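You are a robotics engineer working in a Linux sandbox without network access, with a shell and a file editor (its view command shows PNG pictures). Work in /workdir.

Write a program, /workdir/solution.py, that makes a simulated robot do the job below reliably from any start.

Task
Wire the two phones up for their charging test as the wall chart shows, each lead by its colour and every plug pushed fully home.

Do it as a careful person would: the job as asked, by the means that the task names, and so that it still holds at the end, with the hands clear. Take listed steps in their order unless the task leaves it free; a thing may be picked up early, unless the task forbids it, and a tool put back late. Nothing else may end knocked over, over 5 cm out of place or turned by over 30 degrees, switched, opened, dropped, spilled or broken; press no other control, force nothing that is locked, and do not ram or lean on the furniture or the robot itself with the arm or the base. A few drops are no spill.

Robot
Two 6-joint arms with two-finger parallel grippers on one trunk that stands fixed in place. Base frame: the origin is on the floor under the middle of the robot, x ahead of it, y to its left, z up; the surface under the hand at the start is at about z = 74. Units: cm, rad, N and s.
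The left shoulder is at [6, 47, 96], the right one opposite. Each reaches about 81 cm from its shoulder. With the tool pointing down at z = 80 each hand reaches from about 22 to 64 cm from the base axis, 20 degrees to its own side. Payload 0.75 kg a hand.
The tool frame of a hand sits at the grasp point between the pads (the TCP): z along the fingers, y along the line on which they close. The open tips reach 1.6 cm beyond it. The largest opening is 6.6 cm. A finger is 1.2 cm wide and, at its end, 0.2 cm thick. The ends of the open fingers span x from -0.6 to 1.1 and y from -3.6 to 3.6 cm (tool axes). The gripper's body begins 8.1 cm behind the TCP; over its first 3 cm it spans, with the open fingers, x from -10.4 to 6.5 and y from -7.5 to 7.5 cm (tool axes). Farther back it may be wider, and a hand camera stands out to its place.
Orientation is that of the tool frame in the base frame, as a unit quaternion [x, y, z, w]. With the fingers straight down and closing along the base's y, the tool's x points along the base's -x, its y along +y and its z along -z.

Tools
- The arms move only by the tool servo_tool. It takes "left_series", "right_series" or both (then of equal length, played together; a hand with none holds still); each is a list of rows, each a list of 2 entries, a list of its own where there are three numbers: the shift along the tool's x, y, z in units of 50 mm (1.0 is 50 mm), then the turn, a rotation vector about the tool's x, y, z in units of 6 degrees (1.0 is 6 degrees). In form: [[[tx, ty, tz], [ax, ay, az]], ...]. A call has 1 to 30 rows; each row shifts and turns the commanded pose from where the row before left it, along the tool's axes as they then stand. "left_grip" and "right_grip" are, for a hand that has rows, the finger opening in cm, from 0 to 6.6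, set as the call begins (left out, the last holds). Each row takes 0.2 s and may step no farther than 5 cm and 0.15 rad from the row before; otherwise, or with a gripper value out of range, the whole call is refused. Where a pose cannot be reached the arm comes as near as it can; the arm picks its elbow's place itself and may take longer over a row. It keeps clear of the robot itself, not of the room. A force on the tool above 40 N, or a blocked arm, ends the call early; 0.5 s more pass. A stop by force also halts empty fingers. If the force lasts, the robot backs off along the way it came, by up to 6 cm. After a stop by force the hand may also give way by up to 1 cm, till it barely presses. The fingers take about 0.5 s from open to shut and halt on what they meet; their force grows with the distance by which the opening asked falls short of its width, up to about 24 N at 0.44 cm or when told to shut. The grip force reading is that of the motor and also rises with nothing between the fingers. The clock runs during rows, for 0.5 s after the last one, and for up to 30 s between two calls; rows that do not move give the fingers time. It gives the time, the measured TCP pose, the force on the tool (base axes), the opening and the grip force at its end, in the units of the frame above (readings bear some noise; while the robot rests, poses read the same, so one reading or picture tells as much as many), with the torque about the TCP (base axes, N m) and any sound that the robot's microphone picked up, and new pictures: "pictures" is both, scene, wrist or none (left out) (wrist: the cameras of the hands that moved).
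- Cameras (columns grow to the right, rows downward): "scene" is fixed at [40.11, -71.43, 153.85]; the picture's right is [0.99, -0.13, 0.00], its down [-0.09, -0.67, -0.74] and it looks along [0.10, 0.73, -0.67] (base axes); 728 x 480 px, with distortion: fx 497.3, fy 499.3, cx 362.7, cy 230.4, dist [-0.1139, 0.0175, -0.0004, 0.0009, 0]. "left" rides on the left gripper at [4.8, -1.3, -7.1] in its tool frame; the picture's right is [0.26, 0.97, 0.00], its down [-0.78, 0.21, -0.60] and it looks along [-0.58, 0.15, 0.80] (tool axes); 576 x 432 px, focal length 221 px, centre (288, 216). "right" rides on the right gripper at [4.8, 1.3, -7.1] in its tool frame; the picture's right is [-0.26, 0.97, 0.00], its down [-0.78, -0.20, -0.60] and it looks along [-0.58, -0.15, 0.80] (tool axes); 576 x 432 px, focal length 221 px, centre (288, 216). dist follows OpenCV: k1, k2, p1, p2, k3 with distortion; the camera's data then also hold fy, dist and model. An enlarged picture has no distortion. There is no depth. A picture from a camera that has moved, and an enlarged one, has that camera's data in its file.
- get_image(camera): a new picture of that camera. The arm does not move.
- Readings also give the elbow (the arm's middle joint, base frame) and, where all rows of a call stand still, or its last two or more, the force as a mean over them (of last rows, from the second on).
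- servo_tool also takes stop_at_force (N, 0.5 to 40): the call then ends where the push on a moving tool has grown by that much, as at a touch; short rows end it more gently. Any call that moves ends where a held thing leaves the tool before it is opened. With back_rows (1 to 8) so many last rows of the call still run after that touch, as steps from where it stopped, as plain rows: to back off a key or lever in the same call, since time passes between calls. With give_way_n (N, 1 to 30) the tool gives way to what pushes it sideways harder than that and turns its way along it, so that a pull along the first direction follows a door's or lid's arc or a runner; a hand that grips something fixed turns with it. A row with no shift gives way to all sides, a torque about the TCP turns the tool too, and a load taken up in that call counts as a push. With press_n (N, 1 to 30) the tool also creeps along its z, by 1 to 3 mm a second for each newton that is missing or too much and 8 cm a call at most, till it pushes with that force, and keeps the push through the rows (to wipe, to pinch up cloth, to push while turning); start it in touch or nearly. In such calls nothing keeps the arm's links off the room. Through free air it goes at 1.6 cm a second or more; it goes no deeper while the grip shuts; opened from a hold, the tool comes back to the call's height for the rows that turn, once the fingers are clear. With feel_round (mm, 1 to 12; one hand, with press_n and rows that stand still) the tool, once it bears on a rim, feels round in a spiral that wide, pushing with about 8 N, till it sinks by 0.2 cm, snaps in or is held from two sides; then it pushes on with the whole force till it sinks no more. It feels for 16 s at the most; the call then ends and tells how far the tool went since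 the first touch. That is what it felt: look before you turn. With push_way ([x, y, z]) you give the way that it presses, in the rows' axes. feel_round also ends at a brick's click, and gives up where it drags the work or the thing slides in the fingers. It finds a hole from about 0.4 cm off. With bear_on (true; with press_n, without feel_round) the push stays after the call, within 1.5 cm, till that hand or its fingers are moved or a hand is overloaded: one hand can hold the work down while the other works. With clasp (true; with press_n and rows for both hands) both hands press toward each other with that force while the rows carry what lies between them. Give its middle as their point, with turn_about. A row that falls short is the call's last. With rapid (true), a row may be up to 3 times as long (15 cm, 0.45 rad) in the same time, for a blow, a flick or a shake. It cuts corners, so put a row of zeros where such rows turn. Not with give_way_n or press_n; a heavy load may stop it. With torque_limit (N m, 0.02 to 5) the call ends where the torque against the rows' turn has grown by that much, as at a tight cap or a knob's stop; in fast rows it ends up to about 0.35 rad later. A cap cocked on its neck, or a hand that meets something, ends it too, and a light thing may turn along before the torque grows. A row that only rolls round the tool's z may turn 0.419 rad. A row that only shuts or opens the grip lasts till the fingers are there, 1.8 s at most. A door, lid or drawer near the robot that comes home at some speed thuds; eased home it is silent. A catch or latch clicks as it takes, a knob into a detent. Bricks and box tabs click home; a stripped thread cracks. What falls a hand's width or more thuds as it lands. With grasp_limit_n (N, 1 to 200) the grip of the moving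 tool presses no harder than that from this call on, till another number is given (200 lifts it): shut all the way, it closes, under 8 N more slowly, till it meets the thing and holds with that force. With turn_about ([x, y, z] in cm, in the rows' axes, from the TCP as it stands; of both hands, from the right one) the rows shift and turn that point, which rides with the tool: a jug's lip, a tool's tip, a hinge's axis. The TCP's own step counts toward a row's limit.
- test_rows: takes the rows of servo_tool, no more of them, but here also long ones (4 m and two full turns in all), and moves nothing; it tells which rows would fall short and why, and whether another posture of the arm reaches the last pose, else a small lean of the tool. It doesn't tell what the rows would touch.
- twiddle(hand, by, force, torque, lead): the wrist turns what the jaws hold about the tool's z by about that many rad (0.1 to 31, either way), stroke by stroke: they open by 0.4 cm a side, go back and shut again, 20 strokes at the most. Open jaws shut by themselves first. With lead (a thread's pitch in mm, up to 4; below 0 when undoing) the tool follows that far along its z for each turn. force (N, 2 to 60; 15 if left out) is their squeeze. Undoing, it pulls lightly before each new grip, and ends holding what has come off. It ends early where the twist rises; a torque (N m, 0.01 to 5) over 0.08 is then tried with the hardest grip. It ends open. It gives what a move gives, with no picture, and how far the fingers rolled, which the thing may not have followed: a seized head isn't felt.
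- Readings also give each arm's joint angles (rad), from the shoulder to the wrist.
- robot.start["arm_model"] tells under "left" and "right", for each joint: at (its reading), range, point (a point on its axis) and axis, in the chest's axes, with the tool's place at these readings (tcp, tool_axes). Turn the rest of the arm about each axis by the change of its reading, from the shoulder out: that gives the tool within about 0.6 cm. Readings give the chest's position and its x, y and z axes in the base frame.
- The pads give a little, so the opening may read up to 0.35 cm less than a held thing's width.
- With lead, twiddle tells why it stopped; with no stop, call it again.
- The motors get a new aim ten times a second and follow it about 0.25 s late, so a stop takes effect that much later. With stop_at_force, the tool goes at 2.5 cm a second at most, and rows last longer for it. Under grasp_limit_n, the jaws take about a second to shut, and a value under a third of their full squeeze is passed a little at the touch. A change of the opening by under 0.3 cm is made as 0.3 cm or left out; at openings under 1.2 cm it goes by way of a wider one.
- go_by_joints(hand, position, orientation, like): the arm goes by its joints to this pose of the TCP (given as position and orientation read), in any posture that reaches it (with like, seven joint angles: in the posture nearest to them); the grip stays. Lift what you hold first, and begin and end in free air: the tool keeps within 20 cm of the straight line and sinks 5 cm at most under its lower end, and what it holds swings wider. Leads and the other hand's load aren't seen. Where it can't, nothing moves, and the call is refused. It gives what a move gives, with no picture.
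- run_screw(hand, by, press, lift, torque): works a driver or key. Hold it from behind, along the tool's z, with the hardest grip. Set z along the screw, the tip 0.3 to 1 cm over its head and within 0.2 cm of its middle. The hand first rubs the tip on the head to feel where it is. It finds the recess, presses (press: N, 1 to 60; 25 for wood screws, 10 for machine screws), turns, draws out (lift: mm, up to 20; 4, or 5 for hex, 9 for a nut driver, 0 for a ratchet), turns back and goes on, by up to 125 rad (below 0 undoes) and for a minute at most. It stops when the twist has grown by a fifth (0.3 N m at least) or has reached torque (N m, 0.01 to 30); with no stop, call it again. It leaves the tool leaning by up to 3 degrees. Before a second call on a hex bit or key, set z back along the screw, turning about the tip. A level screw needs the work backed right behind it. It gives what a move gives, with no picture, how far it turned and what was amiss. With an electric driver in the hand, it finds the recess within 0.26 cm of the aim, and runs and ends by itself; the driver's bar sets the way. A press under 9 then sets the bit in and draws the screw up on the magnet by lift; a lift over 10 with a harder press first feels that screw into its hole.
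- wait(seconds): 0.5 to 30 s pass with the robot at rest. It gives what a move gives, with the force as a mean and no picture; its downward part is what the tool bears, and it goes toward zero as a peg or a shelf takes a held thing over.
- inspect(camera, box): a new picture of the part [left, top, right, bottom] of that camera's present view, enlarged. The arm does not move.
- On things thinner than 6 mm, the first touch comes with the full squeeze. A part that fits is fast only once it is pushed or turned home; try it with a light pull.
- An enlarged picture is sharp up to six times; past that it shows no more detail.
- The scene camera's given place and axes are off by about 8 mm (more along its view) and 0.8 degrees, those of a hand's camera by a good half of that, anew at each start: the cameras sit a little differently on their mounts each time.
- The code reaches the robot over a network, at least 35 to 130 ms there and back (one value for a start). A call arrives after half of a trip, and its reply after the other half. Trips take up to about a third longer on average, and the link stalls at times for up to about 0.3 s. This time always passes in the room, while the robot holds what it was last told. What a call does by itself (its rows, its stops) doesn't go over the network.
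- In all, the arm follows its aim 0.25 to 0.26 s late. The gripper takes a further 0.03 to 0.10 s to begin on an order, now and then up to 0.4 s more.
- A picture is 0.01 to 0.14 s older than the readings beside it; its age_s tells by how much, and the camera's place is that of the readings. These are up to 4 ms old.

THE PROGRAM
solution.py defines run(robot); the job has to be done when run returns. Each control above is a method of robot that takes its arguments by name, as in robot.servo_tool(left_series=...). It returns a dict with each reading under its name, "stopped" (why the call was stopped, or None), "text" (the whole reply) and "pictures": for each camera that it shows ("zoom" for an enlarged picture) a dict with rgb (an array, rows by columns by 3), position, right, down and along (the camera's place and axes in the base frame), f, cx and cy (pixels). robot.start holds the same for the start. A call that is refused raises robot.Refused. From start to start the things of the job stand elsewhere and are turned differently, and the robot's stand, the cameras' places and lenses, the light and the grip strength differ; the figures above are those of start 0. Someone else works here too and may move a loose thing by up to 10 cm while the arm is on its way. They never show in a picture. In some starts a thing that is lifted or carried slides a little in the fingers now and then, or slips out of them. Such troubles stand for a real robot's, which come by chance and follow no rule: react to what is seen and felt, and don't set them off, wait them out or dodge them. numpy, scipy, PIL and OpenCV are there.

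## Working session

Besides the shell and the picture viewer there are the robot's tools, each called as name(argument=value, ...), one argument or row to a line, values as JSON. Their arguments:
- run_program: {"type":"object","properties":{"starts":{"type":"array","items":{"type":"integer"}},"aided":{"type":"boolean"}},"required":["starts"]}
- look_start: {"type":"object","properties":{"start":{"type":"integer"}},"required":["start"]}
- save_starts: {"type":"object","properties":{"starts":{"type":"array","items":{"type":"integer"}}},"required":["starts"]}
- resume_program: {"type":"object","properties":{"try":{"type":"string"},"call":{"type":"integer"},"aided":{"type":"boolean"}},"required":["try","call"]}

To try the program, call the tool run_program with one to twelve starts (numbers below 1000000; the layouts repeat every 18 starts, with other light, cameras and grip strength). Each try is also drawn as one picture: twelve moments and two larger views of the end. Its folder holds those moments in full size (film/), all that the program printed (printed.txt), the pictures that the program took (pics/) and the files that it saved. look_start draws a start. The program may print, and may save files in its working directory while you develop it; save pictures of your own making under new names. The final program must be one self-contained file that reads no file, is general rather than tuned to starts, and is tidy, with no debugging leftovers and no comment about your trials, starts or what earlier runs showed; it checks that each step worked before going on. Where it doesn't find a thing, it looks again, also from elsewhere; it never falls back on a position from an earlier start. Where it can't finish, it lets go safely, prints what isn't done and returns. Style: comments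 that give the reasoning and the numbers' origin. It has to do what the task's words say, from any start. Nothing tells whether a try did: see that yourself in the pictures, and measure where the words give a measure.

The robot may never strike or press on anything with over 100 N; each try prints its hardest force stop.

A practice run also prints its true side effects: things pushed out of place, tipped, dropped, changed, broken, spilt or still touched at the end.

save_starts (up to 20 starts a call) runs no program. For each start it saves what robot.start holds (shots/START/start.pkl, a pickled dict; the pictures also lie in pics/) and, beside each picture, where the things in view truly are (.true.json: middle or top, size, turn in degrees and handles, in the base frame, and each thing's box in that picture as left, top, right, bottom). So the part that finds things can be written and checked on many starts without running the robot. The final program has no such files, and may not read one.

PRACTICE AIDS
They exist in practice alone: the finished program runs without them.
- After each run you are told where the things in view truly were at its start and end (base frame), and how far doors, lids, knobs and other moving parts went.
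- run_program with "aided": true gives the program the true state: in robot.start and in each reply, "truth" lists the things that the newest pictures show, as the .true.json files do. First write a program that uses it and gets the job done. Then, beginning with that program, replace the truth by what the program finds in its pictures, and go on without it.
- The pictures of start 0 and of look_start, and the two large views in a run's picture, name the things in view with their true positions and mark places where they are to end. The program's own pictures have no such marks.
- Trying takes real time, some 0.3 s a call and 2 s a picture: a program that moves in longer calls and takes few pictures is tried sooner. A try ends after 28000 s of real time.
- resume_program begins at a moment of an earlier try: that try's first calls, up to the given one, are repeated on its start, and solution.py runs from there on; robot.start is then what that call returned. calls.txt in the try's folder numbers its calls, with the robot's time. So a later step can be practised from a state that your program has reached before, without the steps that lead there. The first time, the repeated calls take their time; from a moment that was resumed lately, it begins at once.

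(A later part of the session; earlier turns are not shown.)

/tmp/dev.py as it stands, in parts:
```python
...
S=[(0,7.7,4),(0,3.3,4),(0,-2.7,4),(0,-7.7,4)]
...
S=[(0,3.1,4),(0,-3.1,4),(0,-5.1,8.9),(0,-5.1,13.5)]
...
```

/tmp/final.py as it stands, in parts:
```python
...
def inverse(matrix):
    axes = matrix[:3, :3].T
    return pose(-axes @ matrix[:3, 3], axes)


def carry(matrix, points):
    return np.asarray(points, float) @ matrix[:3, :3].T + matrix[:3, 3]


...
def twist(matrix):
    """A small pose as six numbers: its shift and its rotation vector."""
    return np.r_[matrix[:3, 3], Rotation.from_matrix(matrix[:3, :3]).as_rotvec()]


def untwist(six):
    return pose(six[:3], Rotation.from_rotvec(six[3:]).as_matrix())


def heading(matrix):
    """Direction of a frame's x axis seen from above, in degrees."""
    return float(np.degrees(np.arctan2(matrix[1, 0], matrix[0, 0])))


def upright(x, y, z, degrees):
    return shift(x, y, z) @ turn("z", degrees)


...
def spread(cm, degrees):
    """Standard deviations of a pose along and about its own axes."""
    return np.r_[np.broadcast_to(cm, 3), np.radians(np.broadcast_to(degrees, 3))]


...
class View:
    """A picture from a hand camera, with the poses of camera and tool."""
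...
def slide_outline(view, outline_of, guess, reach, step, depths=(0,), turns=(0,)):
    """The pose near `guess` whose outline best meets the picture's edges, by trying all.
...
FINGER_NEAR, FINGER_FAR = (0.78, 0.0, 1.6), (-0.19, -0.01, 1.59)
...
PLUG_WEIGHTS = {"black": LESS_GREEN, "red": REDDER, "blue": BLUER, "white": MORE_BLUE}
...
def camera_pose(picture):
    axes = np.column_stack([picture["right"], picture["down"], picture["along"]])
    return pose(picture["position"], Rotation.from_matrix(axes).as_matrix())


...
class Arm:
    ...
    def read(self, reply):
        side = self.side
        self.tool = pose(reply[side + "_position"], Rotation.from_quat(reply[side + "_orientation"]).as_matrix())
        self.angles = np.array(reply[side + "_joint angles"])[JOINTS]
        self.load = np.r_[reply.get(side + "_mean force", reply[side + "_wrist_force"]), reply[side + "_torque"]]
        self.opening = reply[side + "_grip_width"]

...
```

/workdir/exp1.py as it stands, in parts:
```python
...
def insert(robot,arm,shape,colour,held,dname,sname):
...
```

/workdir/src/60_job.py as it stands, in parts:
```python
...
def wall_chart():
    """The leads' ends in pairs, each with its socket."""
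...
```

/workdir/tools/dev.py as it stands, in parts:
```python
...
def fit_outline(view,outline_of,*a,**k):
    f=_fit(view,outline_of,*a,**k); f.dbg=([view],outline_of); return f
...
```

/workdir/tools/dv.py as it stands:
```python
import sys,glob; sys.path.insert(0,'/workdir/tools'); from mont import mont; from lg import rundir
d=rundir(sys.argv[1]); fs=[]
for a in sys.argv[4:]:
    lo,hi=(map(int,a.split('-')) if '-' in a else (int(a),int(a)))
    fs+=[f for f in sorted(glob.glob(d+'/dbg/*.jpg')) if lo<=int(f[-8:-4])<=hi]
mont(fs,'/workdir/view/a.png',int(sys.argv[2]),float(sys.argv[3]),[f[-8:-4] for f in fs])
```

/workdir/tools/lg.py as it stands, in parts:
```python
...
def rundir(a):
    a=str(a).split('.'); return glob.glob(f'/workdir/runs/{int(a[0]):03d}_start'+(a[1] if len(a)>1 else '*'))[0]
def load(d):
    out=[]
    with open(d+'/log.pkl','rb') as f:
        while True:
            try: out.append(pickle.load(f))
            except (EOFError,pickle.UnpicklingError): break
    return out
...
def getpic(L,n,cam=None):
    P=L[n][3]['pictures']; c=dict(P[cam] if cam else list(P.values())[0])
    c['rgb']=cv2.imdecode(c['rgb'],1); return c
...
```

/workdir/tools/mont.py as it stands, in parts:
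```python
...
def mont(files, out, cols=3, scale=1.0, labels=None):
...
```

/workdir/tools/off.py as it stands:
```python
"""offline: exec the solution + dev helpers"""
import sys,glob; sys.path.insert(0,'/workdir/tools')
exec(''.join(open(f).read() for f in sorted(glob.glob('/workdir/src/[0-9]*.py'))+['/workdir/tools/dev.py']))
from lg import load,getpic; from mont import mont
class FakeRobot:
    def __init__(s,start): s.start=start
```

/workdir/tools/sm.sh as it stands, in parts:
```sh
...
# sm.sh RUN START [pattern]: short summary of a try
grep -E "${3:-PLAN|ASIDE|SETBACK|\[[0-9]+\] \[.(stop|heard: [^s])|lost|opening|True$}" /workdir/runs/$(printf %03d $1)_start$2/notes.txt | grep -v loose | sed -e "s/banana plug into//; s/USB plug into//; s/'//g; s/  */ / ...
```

View /workdir/view/a.png

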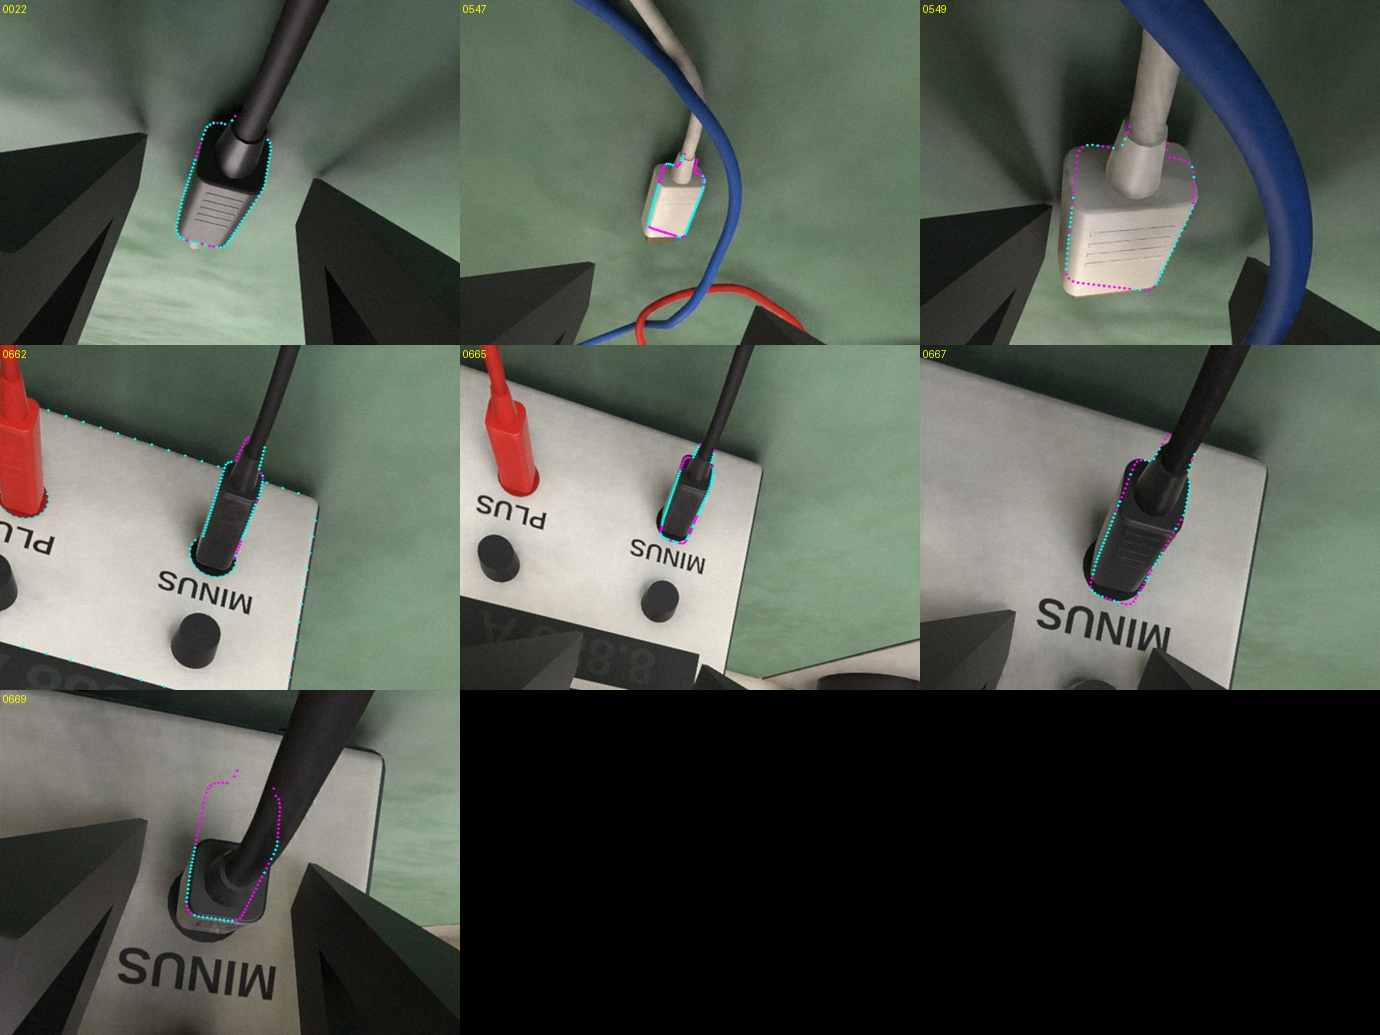

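```bash
cd /workdir; awk '$1>=108 && $1<=124' runs/027_start5/notes.txt | grep -v loose | cut -c1-170 | head -30; python3 tools/dv.py 27.5 3 0.8 114-120 503 510; python3 - <<'EOF'
import re,glob
for d in sorted(glob.glob('/workdir/runs/027_*'))+['/workdir/runs/026_start0']:
    what=''; row=None
    for l in open(d+'/notes.txt'):
        w=l.split()
        if 'PLAN' in l or 'SEATED' in l: what=w[3][:3]+' '+w[4][:4]+' '+(w[w.index('into')+1][:3])
        nums=lambda s:[float(x) for x in re.findall(r'-?\d+\.?\d*',s)]
        if 'SWEEP' in l:
            if row: print(row)
            n=nums(l.split('SWEEP')[1]); row=f'{d[-2:]} {w[0]:>3} {w[1]} {what} a{n[0]:5.2f} F{-n[6]:4.1f} d{n[3]:5.2f} ({n[4]:5.2f},{n[5]:5.2f}):'
        if ' push ' in l and row:
            n=nums(l.split('push')[1]); row+=f' {n[1]:.2f}'+(f' SNAP{n[0]:.0f}' if 'True' in l else '')
    print(row)
EOF
```

```text
108 L above meter [ 1.63 -0.36 -0.19] [ 0.2 -1.2  0.8] 0.85 92
108 L above supply [ 1.61 -0.67  0.13] [ 0.2 -1.7  1.7] 0.9 132
112 L OPTIONS [('black', 'supply', 6), ('black', 'meter', 0)]
112 L PLAN black banana plug into meter MINUS 0.8 left 58 0 0.8
114 L plug [46.35 27.38 74.21] [1.8 1.  8.8] off [ 0.19 -0.75 -0.34] 0.93 86
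116 L plug [46.22 27.69 74.29] [1.9 1.2 8.8] off [-0.12  0.3   0.08] 0.71 63
116 L take [0.08 0.1  2.5 ] [-0.   0.1  0.1] [-2.35  2.06  2.18]
118 L plug [46.02 27.78 74.25] [-2.8  0.9  8.7] off [-0.21  0.1  -0.03] 0.95 76
118 L take [ 0.26 -0.35  0.25] [ 4.5 -0.7  0.3] [-8.1   4.18 10.52]
120 L plug [45.35 28.37 73.82] [-1.8  5.3 11.3] off [-0.67  0.59 -0.43] 0.49 40
120 L SETBACK black banana plug into meter MINUS the plug is not where it was
124 R spot holder [ 49.37 -12.62  73.64] [1.7 2.5 0.3] 0.99 215
124 R spot meter [50.06 11.37 73.72] [1.3 1.7 0.6] 0.9 160
t0  59 L bla bana sup a 0.00 F 7.1 d 0.20 (-0.18,-0.02): 0.20 0.22 0.23 0.25 0.27 0.27 0.27 0.27 0.29 0.31 0.30
t0  90 L bla bana sup a 0.10 F 5.0 d 0.30 (-0.04, 0.09): 0.28 0.32 0.32 0.32 0.30 0.35 0.33 0.35 0.37 0.34 0.35
t0 121 L bla bana sup a-0.10 F 7.5 d 0.32 (-0.28, 0.03): 0.30 0.37 0.36 0.36 0.33 0.34 0.35 0.36 0.37 0.37 0.39
t0 152 L bla bana sup a 0.04 F 4.3 d 0.37 (-0.09,-0.08): 0.40 0.43 0.41 0.41 0.42 0.45 0.44 0.47 0.46 0.48 0.47
t0 183 L bla bana sup a-0.19 F 4.6 d 0.43 (-0.22, 0.08): 0.53 0.51 0.54 0.53 0.54 0.59 0.58 0.60 0.66 0.62 0.68
t0 214 L bla bana sup a 0.19 F 1.2 d 0.59 ( 0.14, 0.17): 0.65 0.69 0.55 0.59 0.61 0.69 0.69 0.71 0.78 0.85 0.87
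t0 294 R blu wide met a 0.00 F 5.0 d 0.13 ( 0.05, 0.05): 0.26 0.40 0.46 0.89 SNAP13
t0 417 L red bana sup a 0.00 F 2.1 d 0.49 (-0.01,-0.01): 0.73 1.02 1.12 1.25 1.28 1.41 1.69 SNAP16
t0 466 L red bana met a 0.00 F 3.0 d 0.41 (-0.01, 0.02): 0.76 1.08 1.19 1.49 SNAP13
t0 511 L bla bana met a 0.00 F 1.8 d 0.37 ( 0.01,-0.02): 0.65 1.02 1.18 1.23 1.57 SNAP14
t0 577 R blu smal hol a 0.00 F 7.7 d 0.21 ( 0.05, 0.05): 0.32 0.35 0.38 0.63 SNAP13
t0 647 R whi wide met a 0.00 F10.8 d-0.10 ( 0.11,-0.05): 0.13 0.35 0.45 0.48 0.90 SNAP14
t0 689 R whi smal hol a 0.00 F 6.2 d 0.19 (-0.08,-0.03): 0.27 0.38 0.39 0.45 0.74 SNAP14
t0 728 L bla bana sup a 0.00 F 4.2 d 0.52 ( 0.03,-0.01): 0.71 1.03 1.15 1.26 1.31 1.47 1.70 SNAP16 0.59 0.68 0.67 0.68 0.72 0.69 1.41 1.48 1.55 1.57 1.56 1.60
t1  74 L bla bana met a 0.00 F 2.3 d 0.45 ( 0.01,-0.02): 0.87 1.16 1.21 1.28 1.59 SNAP14
t1 133 L bla bana sup a 0.00 F 3.0 d 0.57 ( 0.04,-0.06): 0.82 1.10 1.27 1.35 1.68 SNAP14
t1 207 L red bana sup a 0.00 F 1.7 d 0.49 (-0.01,-0.08): 1.04 1.15 1.26 1.31 1.53 1.74 SNAP15
t1 255 L red bana met a 0.00 F 2.8 d 0.36 (-0.05, 0.01): 0.75 0.98 1.13 1.46 1.65 SNAP14
t1 308 L blu wide met a 0.00 F 5.7 d 0.07 (-0.10, 0.07): 0.20 0.33 0.43 0.82 SNAP13
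t1 376 R blu smal hol a 0.00 F 0.4 d 0.63 (-0.11, 0.29):
t1 420 R blu smal hol a 0.00 F 7.5 d 0.28 (-0.16,-0.01): 0.31 0.40 0.43 0.48 0.75 SNAP14
t1 529 R whi smal hol a 0.00 F 5.6 d 0.21 ( 0.01,-0.11): 0.26 0.37 0.43 0.71 SNAP13
t1 586 L whi wide met a 0.00 F10.6 d 0.03 (-0.03, 0.10): 0.16 0.30 0.39 0.82 SNAP13 0.65 0.70 0.79 0.82 0.83 0.83 0.83 0.87
t1 746 R blu smal hol a 0.00 F 5.2 d 0.22 ( 0.01, 0.01): 0.24 0.31 0.41 0.44 0.48 0.62 SNAP15
14  37 L bla bana sup a 0.00 F 4.6 d 0.59 (-0.01, 0.04): 0.72 1.04 1.16 1.28 1.56 1.71 SNAP15
14  94 L blu wide met a 0.00 F 5.4 d 0.12 (-0.11, 0.14): 0.32 0.43 0.50 0.84 SNAP13
14 164 L whi wide met a 0.00 F 6.6 d 0.18 (-0.02, 0.11): 0.26 0.39 0.48 0.91 SNAP13
14 208 R whi smal hol a 0.00 F 4.6 d 0.22 ( 0.05, 0.00): 0.29 0.42 0.45 0.55 0.75 SNAP14
14 249 R blu smal hol a 0.00 F 5.9 d 0.29 (-0.01,-0.10): 0.29 0.39 0.45 0.64 SNAP13
14 312 L red bana met a 0.00 F 3.7 d 0.43 ( 0.01,-0.04): 0.79 1.01 1.10 1.23 1.58 SNAP14
14 372 L red bana sup a 0.00 F 2.4 d 0.49 ( 0.06,-0.04): 0.82 1.10 1.17 1.25 1.43 1.63 SNAP15
14 416 L bla bana met a 0.00 F 4.2 d 0.50 (-0.02, 0.04): 0.76 1.02 1.14 1.17 1.45 1.64 SNAP15 1.49 1.54 1.53 1.52 1.51 1.56
14 557 L whi wide met a 0.00 F 9.9 d 0.17 (-0.01, 0.08): 0.26 0.40 0.47 0.52 0.93 SNAP14
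t5  39 L red bana met a 0.00 F 6.5 d 0.32 (-0.06, 0.06): 0.53 0.89 1.10 1.18 1.23 1.62 SNAP15
t5  86 L red bana sup a 0.00 F 1.4 d 0.39 ( 0.03,-0.09): 0.76 1.01 1.12 1.16 1.25 1.29 1.29 1.66 SNAP17
t5 165 R blu wide met a 0.00 F 4.2 d 0.15 ( 0.13,-0.01): 0.29 0.43 0.48 0.87 SNAP13
t5 230 L whi wide met a 0.00 F 7.7 d 0.10 ( 0.13,-0.08): 0.27 0.41 0.57 0.87 SNAP13
t5 286 L bla bana met a 0.00 F 9.1 d-0.11 (-0.07, 0.13): 0.30 0.89 1.06 1.16 1.46 SNAP14
t5 328 L bla bana sup a 0.00 F 6.3 d 0.54 (-0.04, 0.03): 0.83 1.07 1.22 1.24 1.54 SNAP14
t5 389 R blu smal hol a 0.00 F 3.7 d 0.23 (-0.05, 0.03): 0.35 0.46 0.52 0.81 SNAP13
t5 425 R whi smal hol a 0.00 F 3.7 d 0.29 (-0.01,-0.06): 0.34 0.50 0.52 0.83 SNAP13 0.72 0.85 0.91 0.94 0.94 0.94
t5 551 L bla bana sup a 0.00 F 0.9 d 0.37 ( 0.00, 0.01): 0.80 1.08 1.24 1.28 1.66 SNAP14 0.79 0.90 0.93 0.94 0.93 0.92
t0  60 L bla bana met a 0.00 F 2.0 d 0.39 (-0.02,-0.01): 0.56 0.98 1.09 1.19 1.27 1.65 SNAP14
t0 127 L red bana sup a 0.00 F 1.5 d 0.51 ( 0.03,-0.06): 0.67 0.91 1.22 1.28 1.42 1.68 SNAP14
t0 170 L red bana met a 0.00 F 1.5 d 0.33 (-0.03,-0.02): 0.52 0.93 1.09 1.19 1.66 SNAP13
t0 216 R blu wide met a 0.00 F 4.9 d 0.10 ( 0.08, 0.04): 0.25 0.35 0.43 0.48 0.90 SNAP13
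t0 258 R blu smal hol a 0.00 F 5.3 d 0.23 (-0.06, 0.04): 0.31 0.38 0.41 0.63 SNAP12
t0 404 L bla bana sup a 0.00 F 2.1 d 0.40 ( 0.01,-0.03): 0.60 0.77 1.11 1.12 1.20 1.30 1.59 SNAP15
t0 486 R whi smal hol a 0.00 F 6.8 d 0.11 ( 0.03,-0.08): 0.17 0.22 0.30 0.36 0.41 0.70 SNAP14
t0 532 L whi wide met a 0.00 F 3.6 d 0.15 (-0.07, 0.06): 0.37 0.42 0.47 0.93 SNAP12
```

View /workdir/view/a.png

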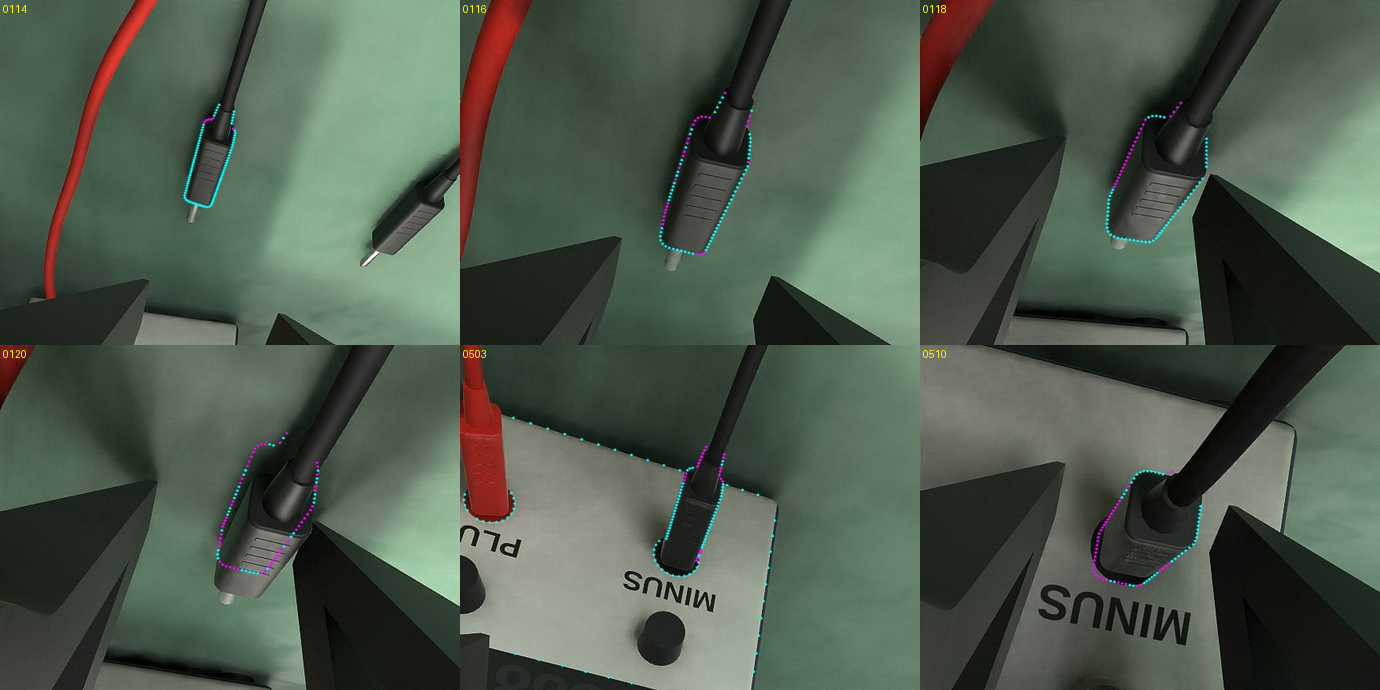

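```bash
cd /workdir; cat > tools/t_chroma.py <<'EOF'
exec(open('/workdir/tools/off.py').read())
from lg import rundir
ims=[];lab=[]
for run,calls in (('27.5',(116,118,120)),('27.0',(22,44,48)),('27.1',(22,549,487)),('27.14',(274,339,123))):
    L=load(rundir(run))
    for c in calls:
        rgb=getpic(L,c)['rgb'].astype(np.float32); b=cv2.GaussianBlur(rgb,(0,0),0.8)+3
        ch=b/b.mean(2,keepdims=True)*100
        ims.append(np.clip(128+4*(ch-100),0,255).astype('u1')); lab.append(f'{run} {c}')
    del L
mont(ims,'view/a.png',3,0.7,lab)
EOF
python3 tools/t_chroma.py
```

```text
(no output)
```

View /workdir/view/a.png

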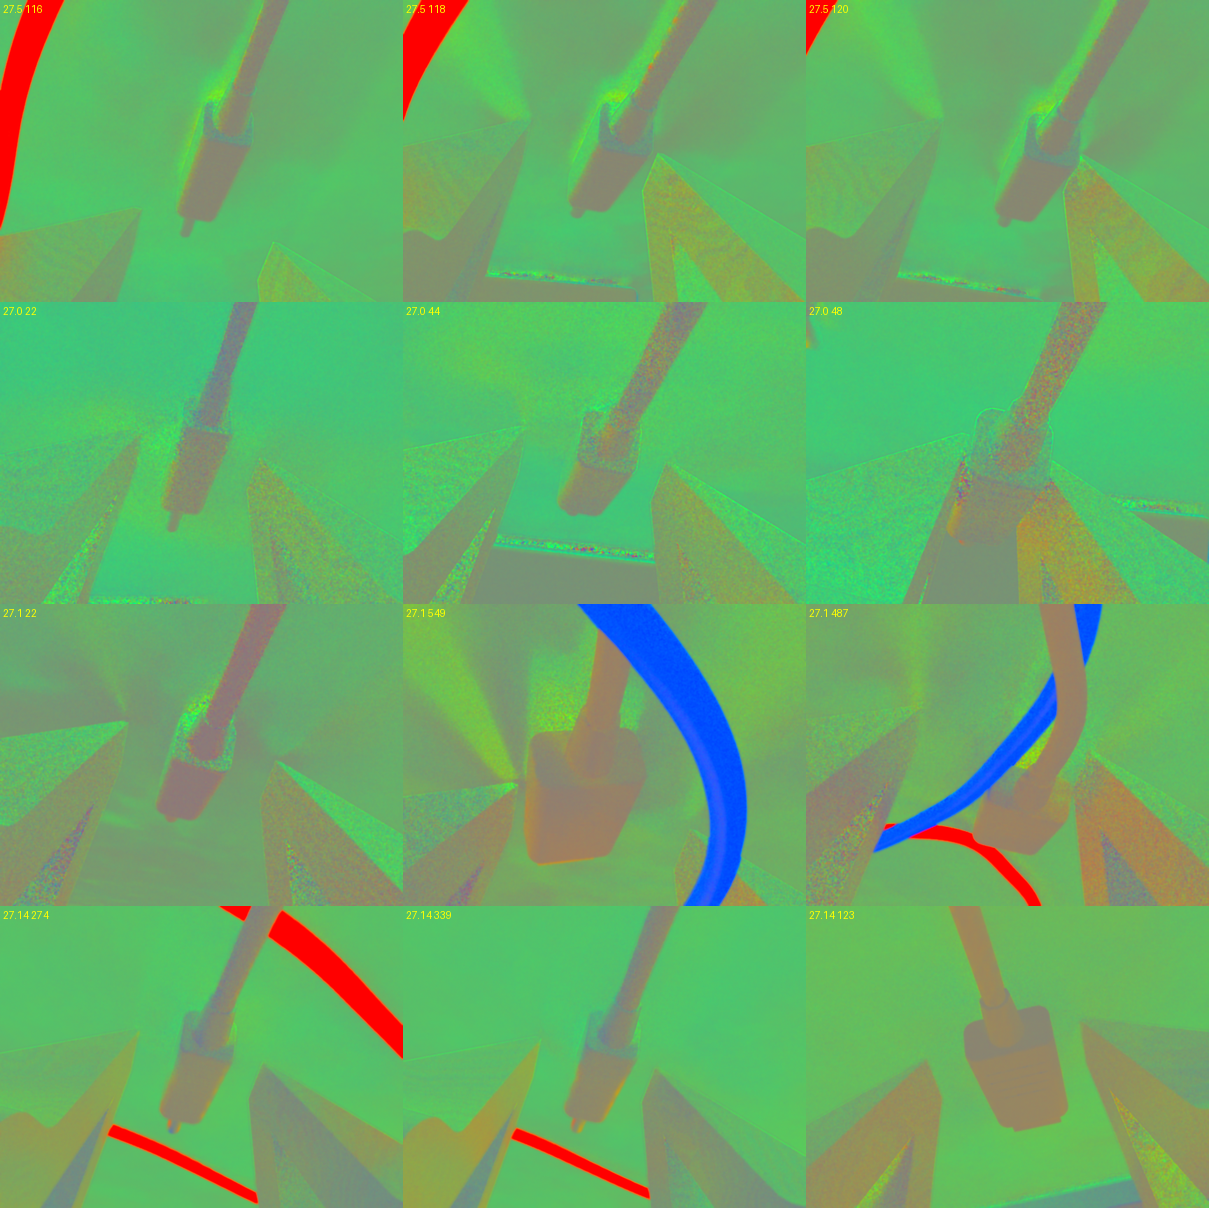

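```bash
cd /workdir; cat > tools/mkset.py <<'EOF'
"""mkset.py RUNS... : grasps with their pictures and states -> sets/RUN.pkl"""
import sys,re,os,pickle; sys.path.insert(0,'/workdir/tools')
exec(open('/workdir/tools/off.py').read())
from lg import rundir
os.makedirs('/workdir/sets',exist_ok=True)
nums=lambda s:[float(x) for x in re.findall(r'-?\d+\.?\d*',s)]
for run in sys.argv[1:]:
    d=rundir(run); L=load(d); S={}
    f=open(d+'/states.pkl','rb')
    while True:
        try: n,hs,homes=pickle.load(f); S[n]=(hs,homes)
        except EOFError: break
    out=[]; g=None; ends=wall_chart()
    def item(c,side):
        st=S[c-1][0][side=='R']; P=L[c][3]['pictures']
        return dict(call=c,pic=list(P.values())[0],st={k:st[k] for k in('tool','mount','told_mount','opening','load','held','devices','angles')},homes=S[c-1][1],truth=L[c][3].get('truth'))
    for l in open(d+'/notes.txt'):
        w=l.split()
        if len(w)<3 or not w[0].isdigit(): continue
        c=int(w[0])
        if w[2] in('PLAN','ASIDE','SEATED'):
            k=next(i for i,e in enumerate(ends) if str(e) in l)
            g=dict(run=run,kind=w[2],end=k,plug=[],tip=[],grip=None,side=w[1]); out.append(g)
            if w[2]=='SEATED': g['seated']=item(c,w[1]); g['seen']=nums(l.split('[',1)[1])
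        elif w[2]=='plug':
            n=nums(l.split('plug')[1]); it=item(c,w[1]); it['fit']=untwist(np.r_[n[:3],np.radians(n[3:6])]); it['off']=np.array(n[6:9]); it['share']=n[9]
            g['plug'].append(it); g['side']=w[1]
            for k in range(c+2,min(c+7,len(L))):
                if L[k][3]['pictures']:
                    st=S[k-1][0][w[1]=='R']
                    g['grip']=item(k,w[1]) if st['held'] is not None and st['opening']<2 else None
                    if g['grip'] and k in S: g['grip']['after']=S[k][0][w[1]=='R']['held']
                    break
        elif w[2]=='tip':
            it=item(c,w[1]); it['tip']=nums(l.split('tip')[1])[:6]; it['after']=S[c][0][w[1]=='R']['held'] if c in S else None
            if it['tip'][0]<-1.2 or len(g['tip'])<7: g['tip'].append(it)
    pickle.dump(out,open(f'/workdir/sets/{run}.pkl','wb')); print(run,len(out),sum(len(g['plug']) for g in out),sum(g['grip'] is not None for g in out))
EOF
python3 tools/mkset.py 27.0 27.1 27.5 27.14; du -sh sets; df -h /workdir | tail -1; du -sh runs
```

```text
27.0 39 49 13
27.1 35 69 13
27.5 37 47 12
27.14 29 44 11
190M	sets
/dev/vda        252G  3.3G   78G   5% /
1.7G	runs
```

```bash
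cd /workdir; cat > tools/sets.py <<'EOF'
exec(open('/workdir/tools/off.py').read())
import copy
def sets(*names):
    return sum((pickle.load(open(f,'rb')) for f in sorted(glob.glob('/workdir/sets/*.pkl')) if not names or f.split('/')[-1][:-4] in names),[])
def view_of(it):
    p=dict(it['pic']); p['rgb']=cv2.imdecode(p['rgb'],1); p['call']=it['call']; st=it['st']
    return View(p,camera_pose(p)@inverse(st['told_mount']),st['mount'],st['opening'])
ENDS=wall_chart()
EOF
cat > tools/t_lying.py <<'EOF'
exec(open('/workdir/tools/sets.py').read())
def hues(view,power):
    o=copy.copy(view); b=cv2.GaussianBlur(view.rgb,(0,0),0.7)+3
    o.rgb=b*(100/b.mean(2,keepdims=True))**power; return o
def old(end,view,guess,reach,turns):
    depth=min(reach,2.0)
    start=slide_outline(view,end.outline,guess,reach,min(0.17,reach/14),(-depth,0,depth),turns)
    fit=fit_outline(view,end.outline,start,spread(1.0,(4,4,8)),0.3)
    return fit_outline(view,end.outline,fit.pose,spread(0.3,3),0.06,any_colour=True)
def new(power,lum,last,dev=(4,4,8)):
    def f(end,view,guess,reach,turns):
        keepw=dict(PLUG_WEIGHTS)
        PLUG_WEIGHTS['black']=np.array([.6,-1.2,.6])-lum/3; PLUG_WEIGHTS['white']=np.array([.6,-1.2,.6])+lum/3
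        h=hues(view,power); depth=min(reach,2.0)
        start=slide_outline(h,end.outline,guess,reach,min(0.17,reach/14),(-depth,0,depth),turns)
        fit=fit_outline(h,end.outline,start,spread(1.0,dev),0.3)
        PLUG_WEIGHTS.update(keepw)
        if last: fit=fit_outline(view,end.outline,fit.pose,spread(0.3,3),last,any_colour=True)
        return fit
    return f
variants={'old':old,'1,0,.06':new(1,0,.06),'.75,.5,.06':new(.75,.5,.06),'.75,.5,0':new(.75,.5,0),'.5,.3,.04':new(.5,.3,.04),'.75,1,.04':new(.75,1,.04)}
if __name__=='__main__':
  G=[g for g in sets() if g['kind']!='SEATED' and len(g['plug'])>=3]
  for name,f in variants.items():
    R={}
    for g in G:
        end=ENDS[g['end']]; it=g['plug'][0]; guess=upright(*(it['fit'][:3,3]-it['off']),heading(it['fit'])+3); fits=[]
        for k,it in enumerate(g['plug'][:3]):
            v=view_of(it); fit=f(end,v,guess,3.4 if k==0 else 0.8,(-8,0,8) if k==0 else (0,)); guess=fit.pose; fits.append(fit)
        ab=(carry(inverse(guess)@v.tool,FINGER_NEAR))[2]+end.shape.height/2
        d=np.degrees(twist(inverse(fits[1].pose)@fits[2].pose)[3:])
        R.setdefault(end.colour+g['side'],[]).append([ab if it['st']['load'][2]>5.5 else np.nan,*np.abs(d),fits[1].share,fits[2].share])
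    print(name)
    for k,r in sorted(R.items()):
        r=np.array(r); print('  ',k.ljust(7),len(r),'above %.2f+-%.2f'%(np.nanmean(r[:,0]),np.nanstd(r[:,0])),'turn',r[:,1:4].mean(0).round(1),'share',r[:,4:].mean(0),r[:,4:].min(0))
EOF
time python3 tools/t_lying.py
```

```text
old
   blackL  17 above 0.17+-0.13 turn [1.2 1.4 0.5] share [0.87 0.86] [0.67 0.63]
   blueL   3 above 0.07+-0.01 turn [0.3 0.1 0.2] share [0.99 0.94] [0.98 0.92]
   blueR   9 above 0.18+-0.16 turn [1.4 0.5 0.3] share [0.97 0.94] [0.85 0.75]
   redL    8 above 0.11+-0.02 turn [0.3 0.2 0.1] share [0.99 0.98] [0.97 0.97]
   whiteL  5 above 0.27+-0.18 turn [0.2 0.7 0.6] share [0.96 0.91] [0.94 0.87]
   whiteR  13 above 0.07+-0.02 turn [0.3 0.8 0.3] share [0.95 0.93] [0.85 0.8 ]
1,0,.06
   blackL  17 above 0.44+-0.33 turn [1.1 1.9 0.7] share [0.78 0.76] [0.65 0.52]
   blueL   3 above 0.07+-0.01 turn [0.3 0.1 0.2] share [0.99 0.94] [0.98 0.92]
   blueR   9 above 0.18+-0.16 turn [1.4 0.4 0.4] share [0.97 0.95] [0.86 0.76]
   redL    8 above 0.17+-0.16 turn [0.9 0.3 0.1] share [0.93 0.91] [0.52 0.4 ]
   whiteL  5 above 0.27+-0.18 turn [1.9 1.2 1. ] share [0.82 0.84] [0.63 0.7 ]
   whiteR  13 above 0.08+-0.03 turn [0.3 2.  0.4] share [0.94 0.91] [0.84 0.7 ]
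.75,.5,.06
   blackL  17 above 0.21+-0.12 turn [2.5 2.1 0.6] share [0.82 0.88] [0.64 0.59]
   blueL   3 above 0.07+-0.01 turn [0.3 0.1 0.2] share [0.99 0.94] [0.98 0.92]
   blueR   9 above 0.18+-0.16 turn [1.4 0.4 0.3] share [0.97 0.95] [0.86 0.76]
   redL    8 above 0.11+-0.02 turn [0.2 0.3 0.1] share [0.99 0.98] [0.97 0.97]
   whiteL  5 above 0.27+-0.18 turn [2.2 2.5 0.8] share [0.85 0.85] [0.61 0.72]
   whiteR  13 above 0.08+-0.02 turn [0.4 1.3 0.3] share [0.95 0.91] [0.85 0.71]
.75,.5,0
   blackL  17 above 0.31+-0.15 turn [2.6 1.1 0.5] share [0.66 0.59] [0.58 0.46]
   blueL   3 above 0.10+-0.00 turn [0.2 0.2 0.2] share [0.97 0.92] [0.93 0.85]
   blueR   9 above 0.19+-0.16 turn [0.8 0.7 0.5] share [0.94 0.92] [0.78 0.72]
   redL    8 above 0.14+-0.03 turn [0.8 0.8 0.2] share [0.9 0.9] [0.47 0.82]
   whiteL  5 above 0.30+-0.17 turn [0.6 1.2 0.8] share [0.71 0.66] [0.33 0.3 ]
   whiteR  13 above 0.05+-0.03 turn [0.4 1.9 0.4] share [0.88 0.91] [0.76 0.75]
.5,.3,.04
   blackL  17 above 0.24+-0.13 turn [3.3 1.8 0.3] share [0.79 0.87] [0.52 0.59]
   blueL   3 above 0.07+-0.01 turn [0.3 0.1 0.2] share [0.99 0.94] [0.98 0.91]
   blueR   9 above 0.18+-0.16 turn [1.4 0.4 0.3] share [0.97 0.94] [0.86 0.76]
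   redL    8 above 0.11+-0.02 turn [0.2 0.3 0.1] share [0.99 0.98] [0.97 0.97]
   whiteL  5 above 0.28+-0.18 turn [1.8 2.4 0.8] share [0.84 0.83] [0.57 0.65]
   whiteR  13 above 0.08+-0.02 turn [0.4 1.3 0.3] share [0.95 0.91] [0.85 0.71]
.75,1,.04
   blackL  17 above 0.24+-0.13 turn [2.9 2.1 0.3] share [0.79 0.87] [0.51 0.59]
   blueL   3 above 0.07+-0.01 turn [0.3 0.1 0.2] share [0.99 0.94] [0.98 0.92]
   blueR   9 above 0.18+-0.16 turn [1.4 0.4 0.4] share [0.97 0.94] [0.86 0.76]
   redL    8 above 0.11+-0.02 turn [0.2 0.3 0.1] share [0.99 0.98] [0.97 0.97]
   whiteL  5 above 0.46+-0.05 turn [2.  1.6 0.8] share [0.85 0.81] [0.62 0.66]
   whiteR  13 above 0.08+-0.03 turn [0.4 1.3 0.3] share [0.95 0.91] [0.85 0.7 ]
real	2m16.555s
user	2m16.041s
sys	0m6.001s
```

```bash
cd /workdir; for s in 0 1 5 14; do echo "== $s"; python3 - $s <<'EOF'
import sys; sys.path.insert(0,'tools'); from lg import *
L=load(rundir('27.'+sys.argv[1])); last={}
for n,name,kw,d in L:
    for t in d.get('truth') or []:
        if any(k in t['name'] for k in('supply','meter','holder')):
            v=np.r_[t['centre'][:2],(t.get('yaw') or 0)/5]
            if t['name'] not in last or np.abs(v-last[t['name']]).max()>.25:
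                print(n,t['name'][:12],t['centre'][:2],t.get('yaw'),end=' | '); last[t['name']]=v
print()
print([(t['name'],t['centre'],t.get('yaw'),t.get('tilt')) for t in L[-1][3]['truth'] if 'plug' in t['name']])
EOF
done; grep -h SEATED runs/027_*/notes.txt | sed -e "s/banana plug into//; s/USB plug into//; s/  */ /g" | cut -c1-110 | sort -k4,6 | awk '{$1="";$3="";print}' | head -70
```

```text
== 0
0 charge meter [58.0, 5.5] -90.0 | 0 bench supply [60.4, 25.3] -92.0 | 0 phone holder [61.3, -17.6] -89.0 | 80 bench supply [60.7, 25.4] -93.0 | 109 bench supply [61.0, 25.4] -94.0 | 140 bench supply [61.3, 25.5] -95.0 | 165 bench supply [61.6, 25.5] -96.0 | 173 bench supply [62.0, 25.5] -98.0 | 202 bench supply [62.3, 25.6] -99.0 | 204 bench supply [62.6, 25.6] -100.0 | 235 bench supply [63.0, 25.6] -101.0 | 
[('red banana plug', [52.0, 24.7, 78.0], -101.0, 90), ('red banana plug', [50.0, 8.5, 78.0], -90.0, 90), ('black banana plug', [53.1, 30.6, 78.0], -101.0, 90), ('black banana plug', [49.9, 13.0, 78.0], -90.0, 90), ('blue wide usb plug', [49.7, -2.0, 77.9], -90.0, 92), ('blue small usb plug', [52.4, -23.1, 77.9], -94.0, 92), ('white wide usb plug', [49.7, 2.7, 78.0], -89.0, 90), ('white small usb plug', [52.2, -12.4, 78.0], -87.0, 90)]
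== 1
0 phone holder [62.2, -19.0] -85.0 | 0 charge meter [59.7, 4.8] -94.0 | 1 bench supply [62.1, 24.9] -83.0 | 
[('red banana plug', [51.9, 20.7, 78.0], -83.0, 90), ('red banana plug', [51.8, 8.3, 78.0], -93.0, 90), ('black banana plug', [51.0, 26.6, 78.0], -83.0, 90), ('black banana plug', [52.1, 12.8, 78.0], -94.0, 90), ('blue wide usb plug', [50.9, -2.2, 78.0], -94.0, 91), ('blue small usb plug', [53.9, -25.2, 78.0], -89.0, 90), ('white wide usb plug', [51.2, 2.5, 78.0], -93.0, 90), ('white small usb plug', [52.7, -14.3, 77.9], -86.0, 92)]
== 5
0 phone holder [58.1, -13.3] -91.0 | 0 charge meter [58.0, 10.5] -90.0 | 0 bench supply [66.0, 31.8] -72.0 | 
[('red banana plug', [56.9, 25.7, 78.0], -72.0, 90), ('red banana plug', [50.0, 13.5, 78.0], -90.0, 90), ('black banana plug', [55.0, 31.4, 78.0], -73.0, 90), ('black banana plug', [49.8, 18.0, 78.0], -90.0, 90), ('blue wide usb plug', [49.7, 2.9, 78.0], -89.0, 90), ('blue small usb plug', [49.1, -18.6, 78.0], -94.0, 91), ('white wide usb plug', [49.6, 7.5, 78.0], -85.0, 91), ('white small usb plug', [49.2, -7.8, 78.0], -87.0, 90)]
== 14
0 charge meter [62.7, 11.8] -86.0 | 0 phone holder [61.2, -13.9] -91.0 | 0 bench supply [67.5, 30.3] -91.0 | 455 charge meter [62.3, 11.9] -88.0 | 
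[('red banana plug', [56.8, 27.5, 78.0], -91.0, 90), ('red banana plug', [54.1, 14.5, 78.0], -88.0, 90), ('black banana plug', [57.0, 33.5, 78.0], -91.0, 90), ('black banana plug', [54.0, 19.0, 78.0], -88.0, 90), ('blue wide usb plug', [54.3, 3.9, 78.0], -84.0, 91), ('blue small usb plug', [52.1, -19.1, 78.0], -99.0, 91), ('white wide usb plug', [54.0, 8.9, 78.0], -92.0, 89), ('white small usb plug', [52.2, -8.3, 77.9], -90.0, 92)]
 L  black meter MINUS [0.29 0.07 0.08] [ 2. -12.6 -0.5] 0.78 52 (1.0, 66)
 L  black meter MINUS [-0.05 0.03 -0.02] [ 2.8 -0.8 0.5] 0.92 61 (1.0, 64)
 L  black meter MINUS [-0.01 0.03 -0.01] [ 2.3 -1.2 0.6] 0.92 61 (1.0, 65)
 L  black meter MINUS [-0.01 0.04 -0.02] [ 3.4 -0.9 0.4] 0.91 58 (1.0, 66)
 L  black meter MINUS [-0.1 0.04 -0.02] [3.6 1.2 0.9] 0.97 64 (1.0, 67)
 L  black meter MINUS [-0.07 0.03 -0.02] [ 2.8 -0.5 0.7] 0.95 63 (1.0, 66)
 L  black meter MINUS [-0.14 0.03 -0.02] [ 1.6 -0.2 0.5] 0.97 64 (1.0, 61)
 L  black meter MINUS [-0.06 0.03 -0.02] [ 3. -0.9 0.4] 0.91 60 (1.0, 66)
 L  black meter MINUS [-0.13 0.04 -0.02] [ 2.5 -0.2 0.5] 0.86 56 (1.0, 62)
 L  black meter MINUS [-0.1 0.04 -0.02] [ 1.8 -1.1 0.5] 0.95 63 (1.0, 65)
 L  black supply MINUS [0.25 0.08 0.07] [ 2.1 -12.9 -1. ] 0.76 52 (1.0, 61)
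 L  black supply MINUS [ 0.13 0.02 -0.02] [-1.1 -3.1 0.1] 0.91 63 (1.0, 52)
 L  black supply MINUS [-0.03 0.02 0.02] [-2.4 -0.1 -1.1] 0.9 55 (1.0, 62)
 L  black supply MINUS [ 0.11 0.02 -0.02] [-1.1 -2.3 0.1] 0.91 64 (1.0, 50)
 L  black supply MINUS [0.18 0.08 0.04] [ 2.5 -12.2 0.4] 0.8 56 (1.0, 57)
 L  black supply MINUS [-0.04 0.02 0.01] [-2.4 0.3 -1.1] 0.89 56 (1.0, 60)
 L  black supply MINUS [ 0.08 0.05 -0.01] [ 0.4 -1.2 0.2] 0.98 59 (1.0, 50)
 L  black supply MINUS [ 0.05 0.05 -0.01] [ 0.1 -0.8 0.3] 0.98 58 (1.0, 49)
 L  black supply MINUS [ 0.03 0.05 -0.01] [ 0.6 -0.2 0.3] 0.98 57 (1.0, 50)
 R  blue small holder blue phone [-0.07 0.02 0. ] [ 1.8 0.9 -1.8] 1.0 64 (0.91, 48)
 R  blue small holder blue phone [-0.15 0.05 0. ] [-1.2 1.5 -7.3] 0.97 64 (0.88, 45)
 R  blue small holder blue phone [-0.08 0.03 -0. ] [ 1.4 0.9 -3.2] 1.0 64 (0.89, 49)
 R  blue small holder blue phone [-0.13 0.05 0. ] [-1.6 0.2 -8.7] 0.98 64 (0.88, 46)
 R  blue small holder blue phone [-0.06 0.03 -0. ] [ 1.8 -0.1 -3.9] 1.0 64 (0.91, 49)
 R  blue small holder blue phone [-0.36 -0.13 0.01] [-0. 1.2 18.8] 0.07 5 (0.88, 46)
 R  blue small holder blue phone [-0.13 0.04 0.01] [ 0. 0.1 -4.9] 1.0 70 (0.92, 49)
 R  blue small holder blue phone [-0.09 0.04 -0. ] [ 1.6 -1.1 -5.2] 0.98 64 (0.96, 52)
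 R  blue small holder blue phone [-0.09 -0.01 0.01] [-2. 2.7 -4.5] 0.97 67 (0.86, 42)
 R  blue small holder blue phone [-0.15 0.05 0.01] [ 0.3 0.3 -5.3] 1.0 70 (0.94, 50)
 L  blue wide meter OUT B [-0.1 -0. 0.05] [ 0.1 -3.2 3.9] 0.99 90 (1.0, 26)
 R  blue wide meter OUT B [-0.19 -0.02 0.04] [ 1. -3.1 7.3] 1.0 88 (0.94, 29)
 L  blue wide meter OUT B [-0.1 -0.01 0.06] [ 0.1 -3.1 4.1] 1.0 90 (1.0, 25)
 R  blue wide meter OUT B [-0.13 -0.03 0.05] [0.8 0. 9.4] 1.0 85 (1.0, 31)
 L  blue wide meter OUT B [-0.34 0.07 0.07] [ -1.1 -4.7 -12.4] 0.98 87 (0.92, 24)
 R  blue wide meter OUT B [ 0.02 -0.01 0.03] [ 0.4 -2. 1.1] 1.0 87 (0.97, 30)
 L  blue wide meter OUT B [0.06 0.05 0.01] [-1.2 -3.9 0.1] 0.94 84 (1.0, 27)
 R  blue wide meter OUT B [-0.02 0. 0.05] [-0.2 -4.1 0.6] 1.0 93 (1.0, 32)
 R  blue wide meter OUT B [-0.03 0.01 0.06] [ 0.2 -4.1 0.7] 1.0 95 (1.0, 32)
 R  blue wide meter OUT B [-0.05 0.01 0.07] [-0.7 -4.1 0.6] 1.0 95 (1.0, 32)
 L  red meter PLUS [-0.04 0.03 -0.01] [ 3. -1.5 0.4] 0.98 64 (1.0, 108)
 L  red meter PLUS [-0.01 0.05 -0.02] [ 3.2 -1.6 0.6] 0.92 61 (1.0, 80)
 L  red meter PLUS [-0. 0.05 -0.02] [ 3.1 -1.7 0.5] 0.92 61 (1.0, 78)
 L  red meter PLUS [-0.06 0.01 -0. ] [ 0.9 -1.3 0. ] 0.97 64 (0.99, 78)
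 L  red meter PLUS [ 0.02 0.04 -0.01] [ 3.2 -2.3 0.4] 0.95 63 (1.0, 80)
 L  red meter PLUS [-0.01 0.05 -0.01] [ 2.4 -1.9 0.2] 0.94 62 (0.99, 78)
 L  red meter PLUS [-0.17 0.01 -0.01] [ 1.1 -0.7 -0.2] 1.0 70 (1.0, 88)
 L  red meter PLUS [ 0.01 0.03 -0.01] [ 2.5 -1.8 0.6] 0.98 65 (1.0, 81)
 L  red meter PLUS [-0.19 0.01 -0.01] [ 1.1 -0.9 -0.4] 1.0 69 (0.99, 81)
 L  red meter PLUS [-0.01 0. -0.01] [ 0.3 -0.7 0.2] 1.0 67 (1.0, 84)
 L  red supply PLUS [-0.02 0. -0. ] [ 0. -0.2 -0.5] 0.98 62 (1.0, 61)
 L  red supply PLUS [ 0.06 0. -0. ] [ 1.1 -1.3 -0. ] 0.89 49 (1.0, 55)
 L  red supply PLUS [-0.02 -0. -0.01] [-0.1 -0.3 -0.3] 0.98 63 (1.0, 62)
 L  red supply PLUS [ 0.07 0.01 -0.02] [ 1.8 -1.6 0.1] 0.84 46 (1.0, 54)
 L  red supply PLUS [ 0.06 -0.01 -0.02] [ 1.7 -0.7 0.4] 0.92 59 (0.96, 55)
 L  red supply PLUS [-0.02 -0. -0. ] [-0.1 -0.1 -0.3] 0.98 62 (1.0, 61)
 L  red supply PLUS [ 0.05 0.01 -0.01] [ 0.1 -0.4 0.5] 0.91 52 (1.0, 53)
 L  red supply PLUS [ 0.06 -0.01 -0.02] [ 1.4 -0.4 0.3] 0.94 60 (0.73, 58)
 L  red supply PLUS [ 0.05 0.01 -0.02] [ 0.1 -0.5 0.4] 0.93 54 (1.0, 57)
 L  red supply PLUS [ 0.06 0.01 -0.02] [ 0.3 -0.6 0.4] 0.88 51 (1.0, 58)
 R  white small holder white phone [ 0.03 -0.02 0. ] [-0.9 -0.1 4.3] 0.98 64 (0.95, 55)
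 R  white small holder white phone [-0.05 0.01 -0. ] [-1.2 -1. 1.1] 1.0 68 (0.97, 56)
 R  white small holder white phone [-0.01 -0.02 0. ] [-1. -0. 3.7] 1.0 65 (0.88, 53)
 R  white small holder white phone [-0.05 0.01 -0. ] [-0.9 -1.5 0. ] 1.0 67 (0.98, 57)
 R  white small holder white phone [ 0.02 -0.02 -0.01] [-1.1 -1. 3.5] 1.0 65 (0.95, 54)
 R  white small holder white phone [-0.12 -0.01 0.02] [0.4 0.3 4.9] 1.0 63 (0.95, 52)
 R  white small holder white phone [-0.12 -0.04 0.03] [ 0.6 2.9 10.9] 1.0 60 (0.86, 51)
 R  white small holder white phone [-0.03 -0. 0.01] [0.6 1. 2.2] 1.0 62 (0.9, 54)
 R  white small holder white phone [-0.17 0.02 0.02] [-0.7 0.3 -2.3] 1.0 68 (0.86, 50)
 R  white small holder white phone [-0.02 -0.01 0.01] [0.7 0.7 2.2] 1.0 62 (0.9, 54)
 L  white wide meter OUT A [-0.2 -0.01 0.14] [ 0.4 -3.3 1.2] 1.0 97 (1.0, 63)
```

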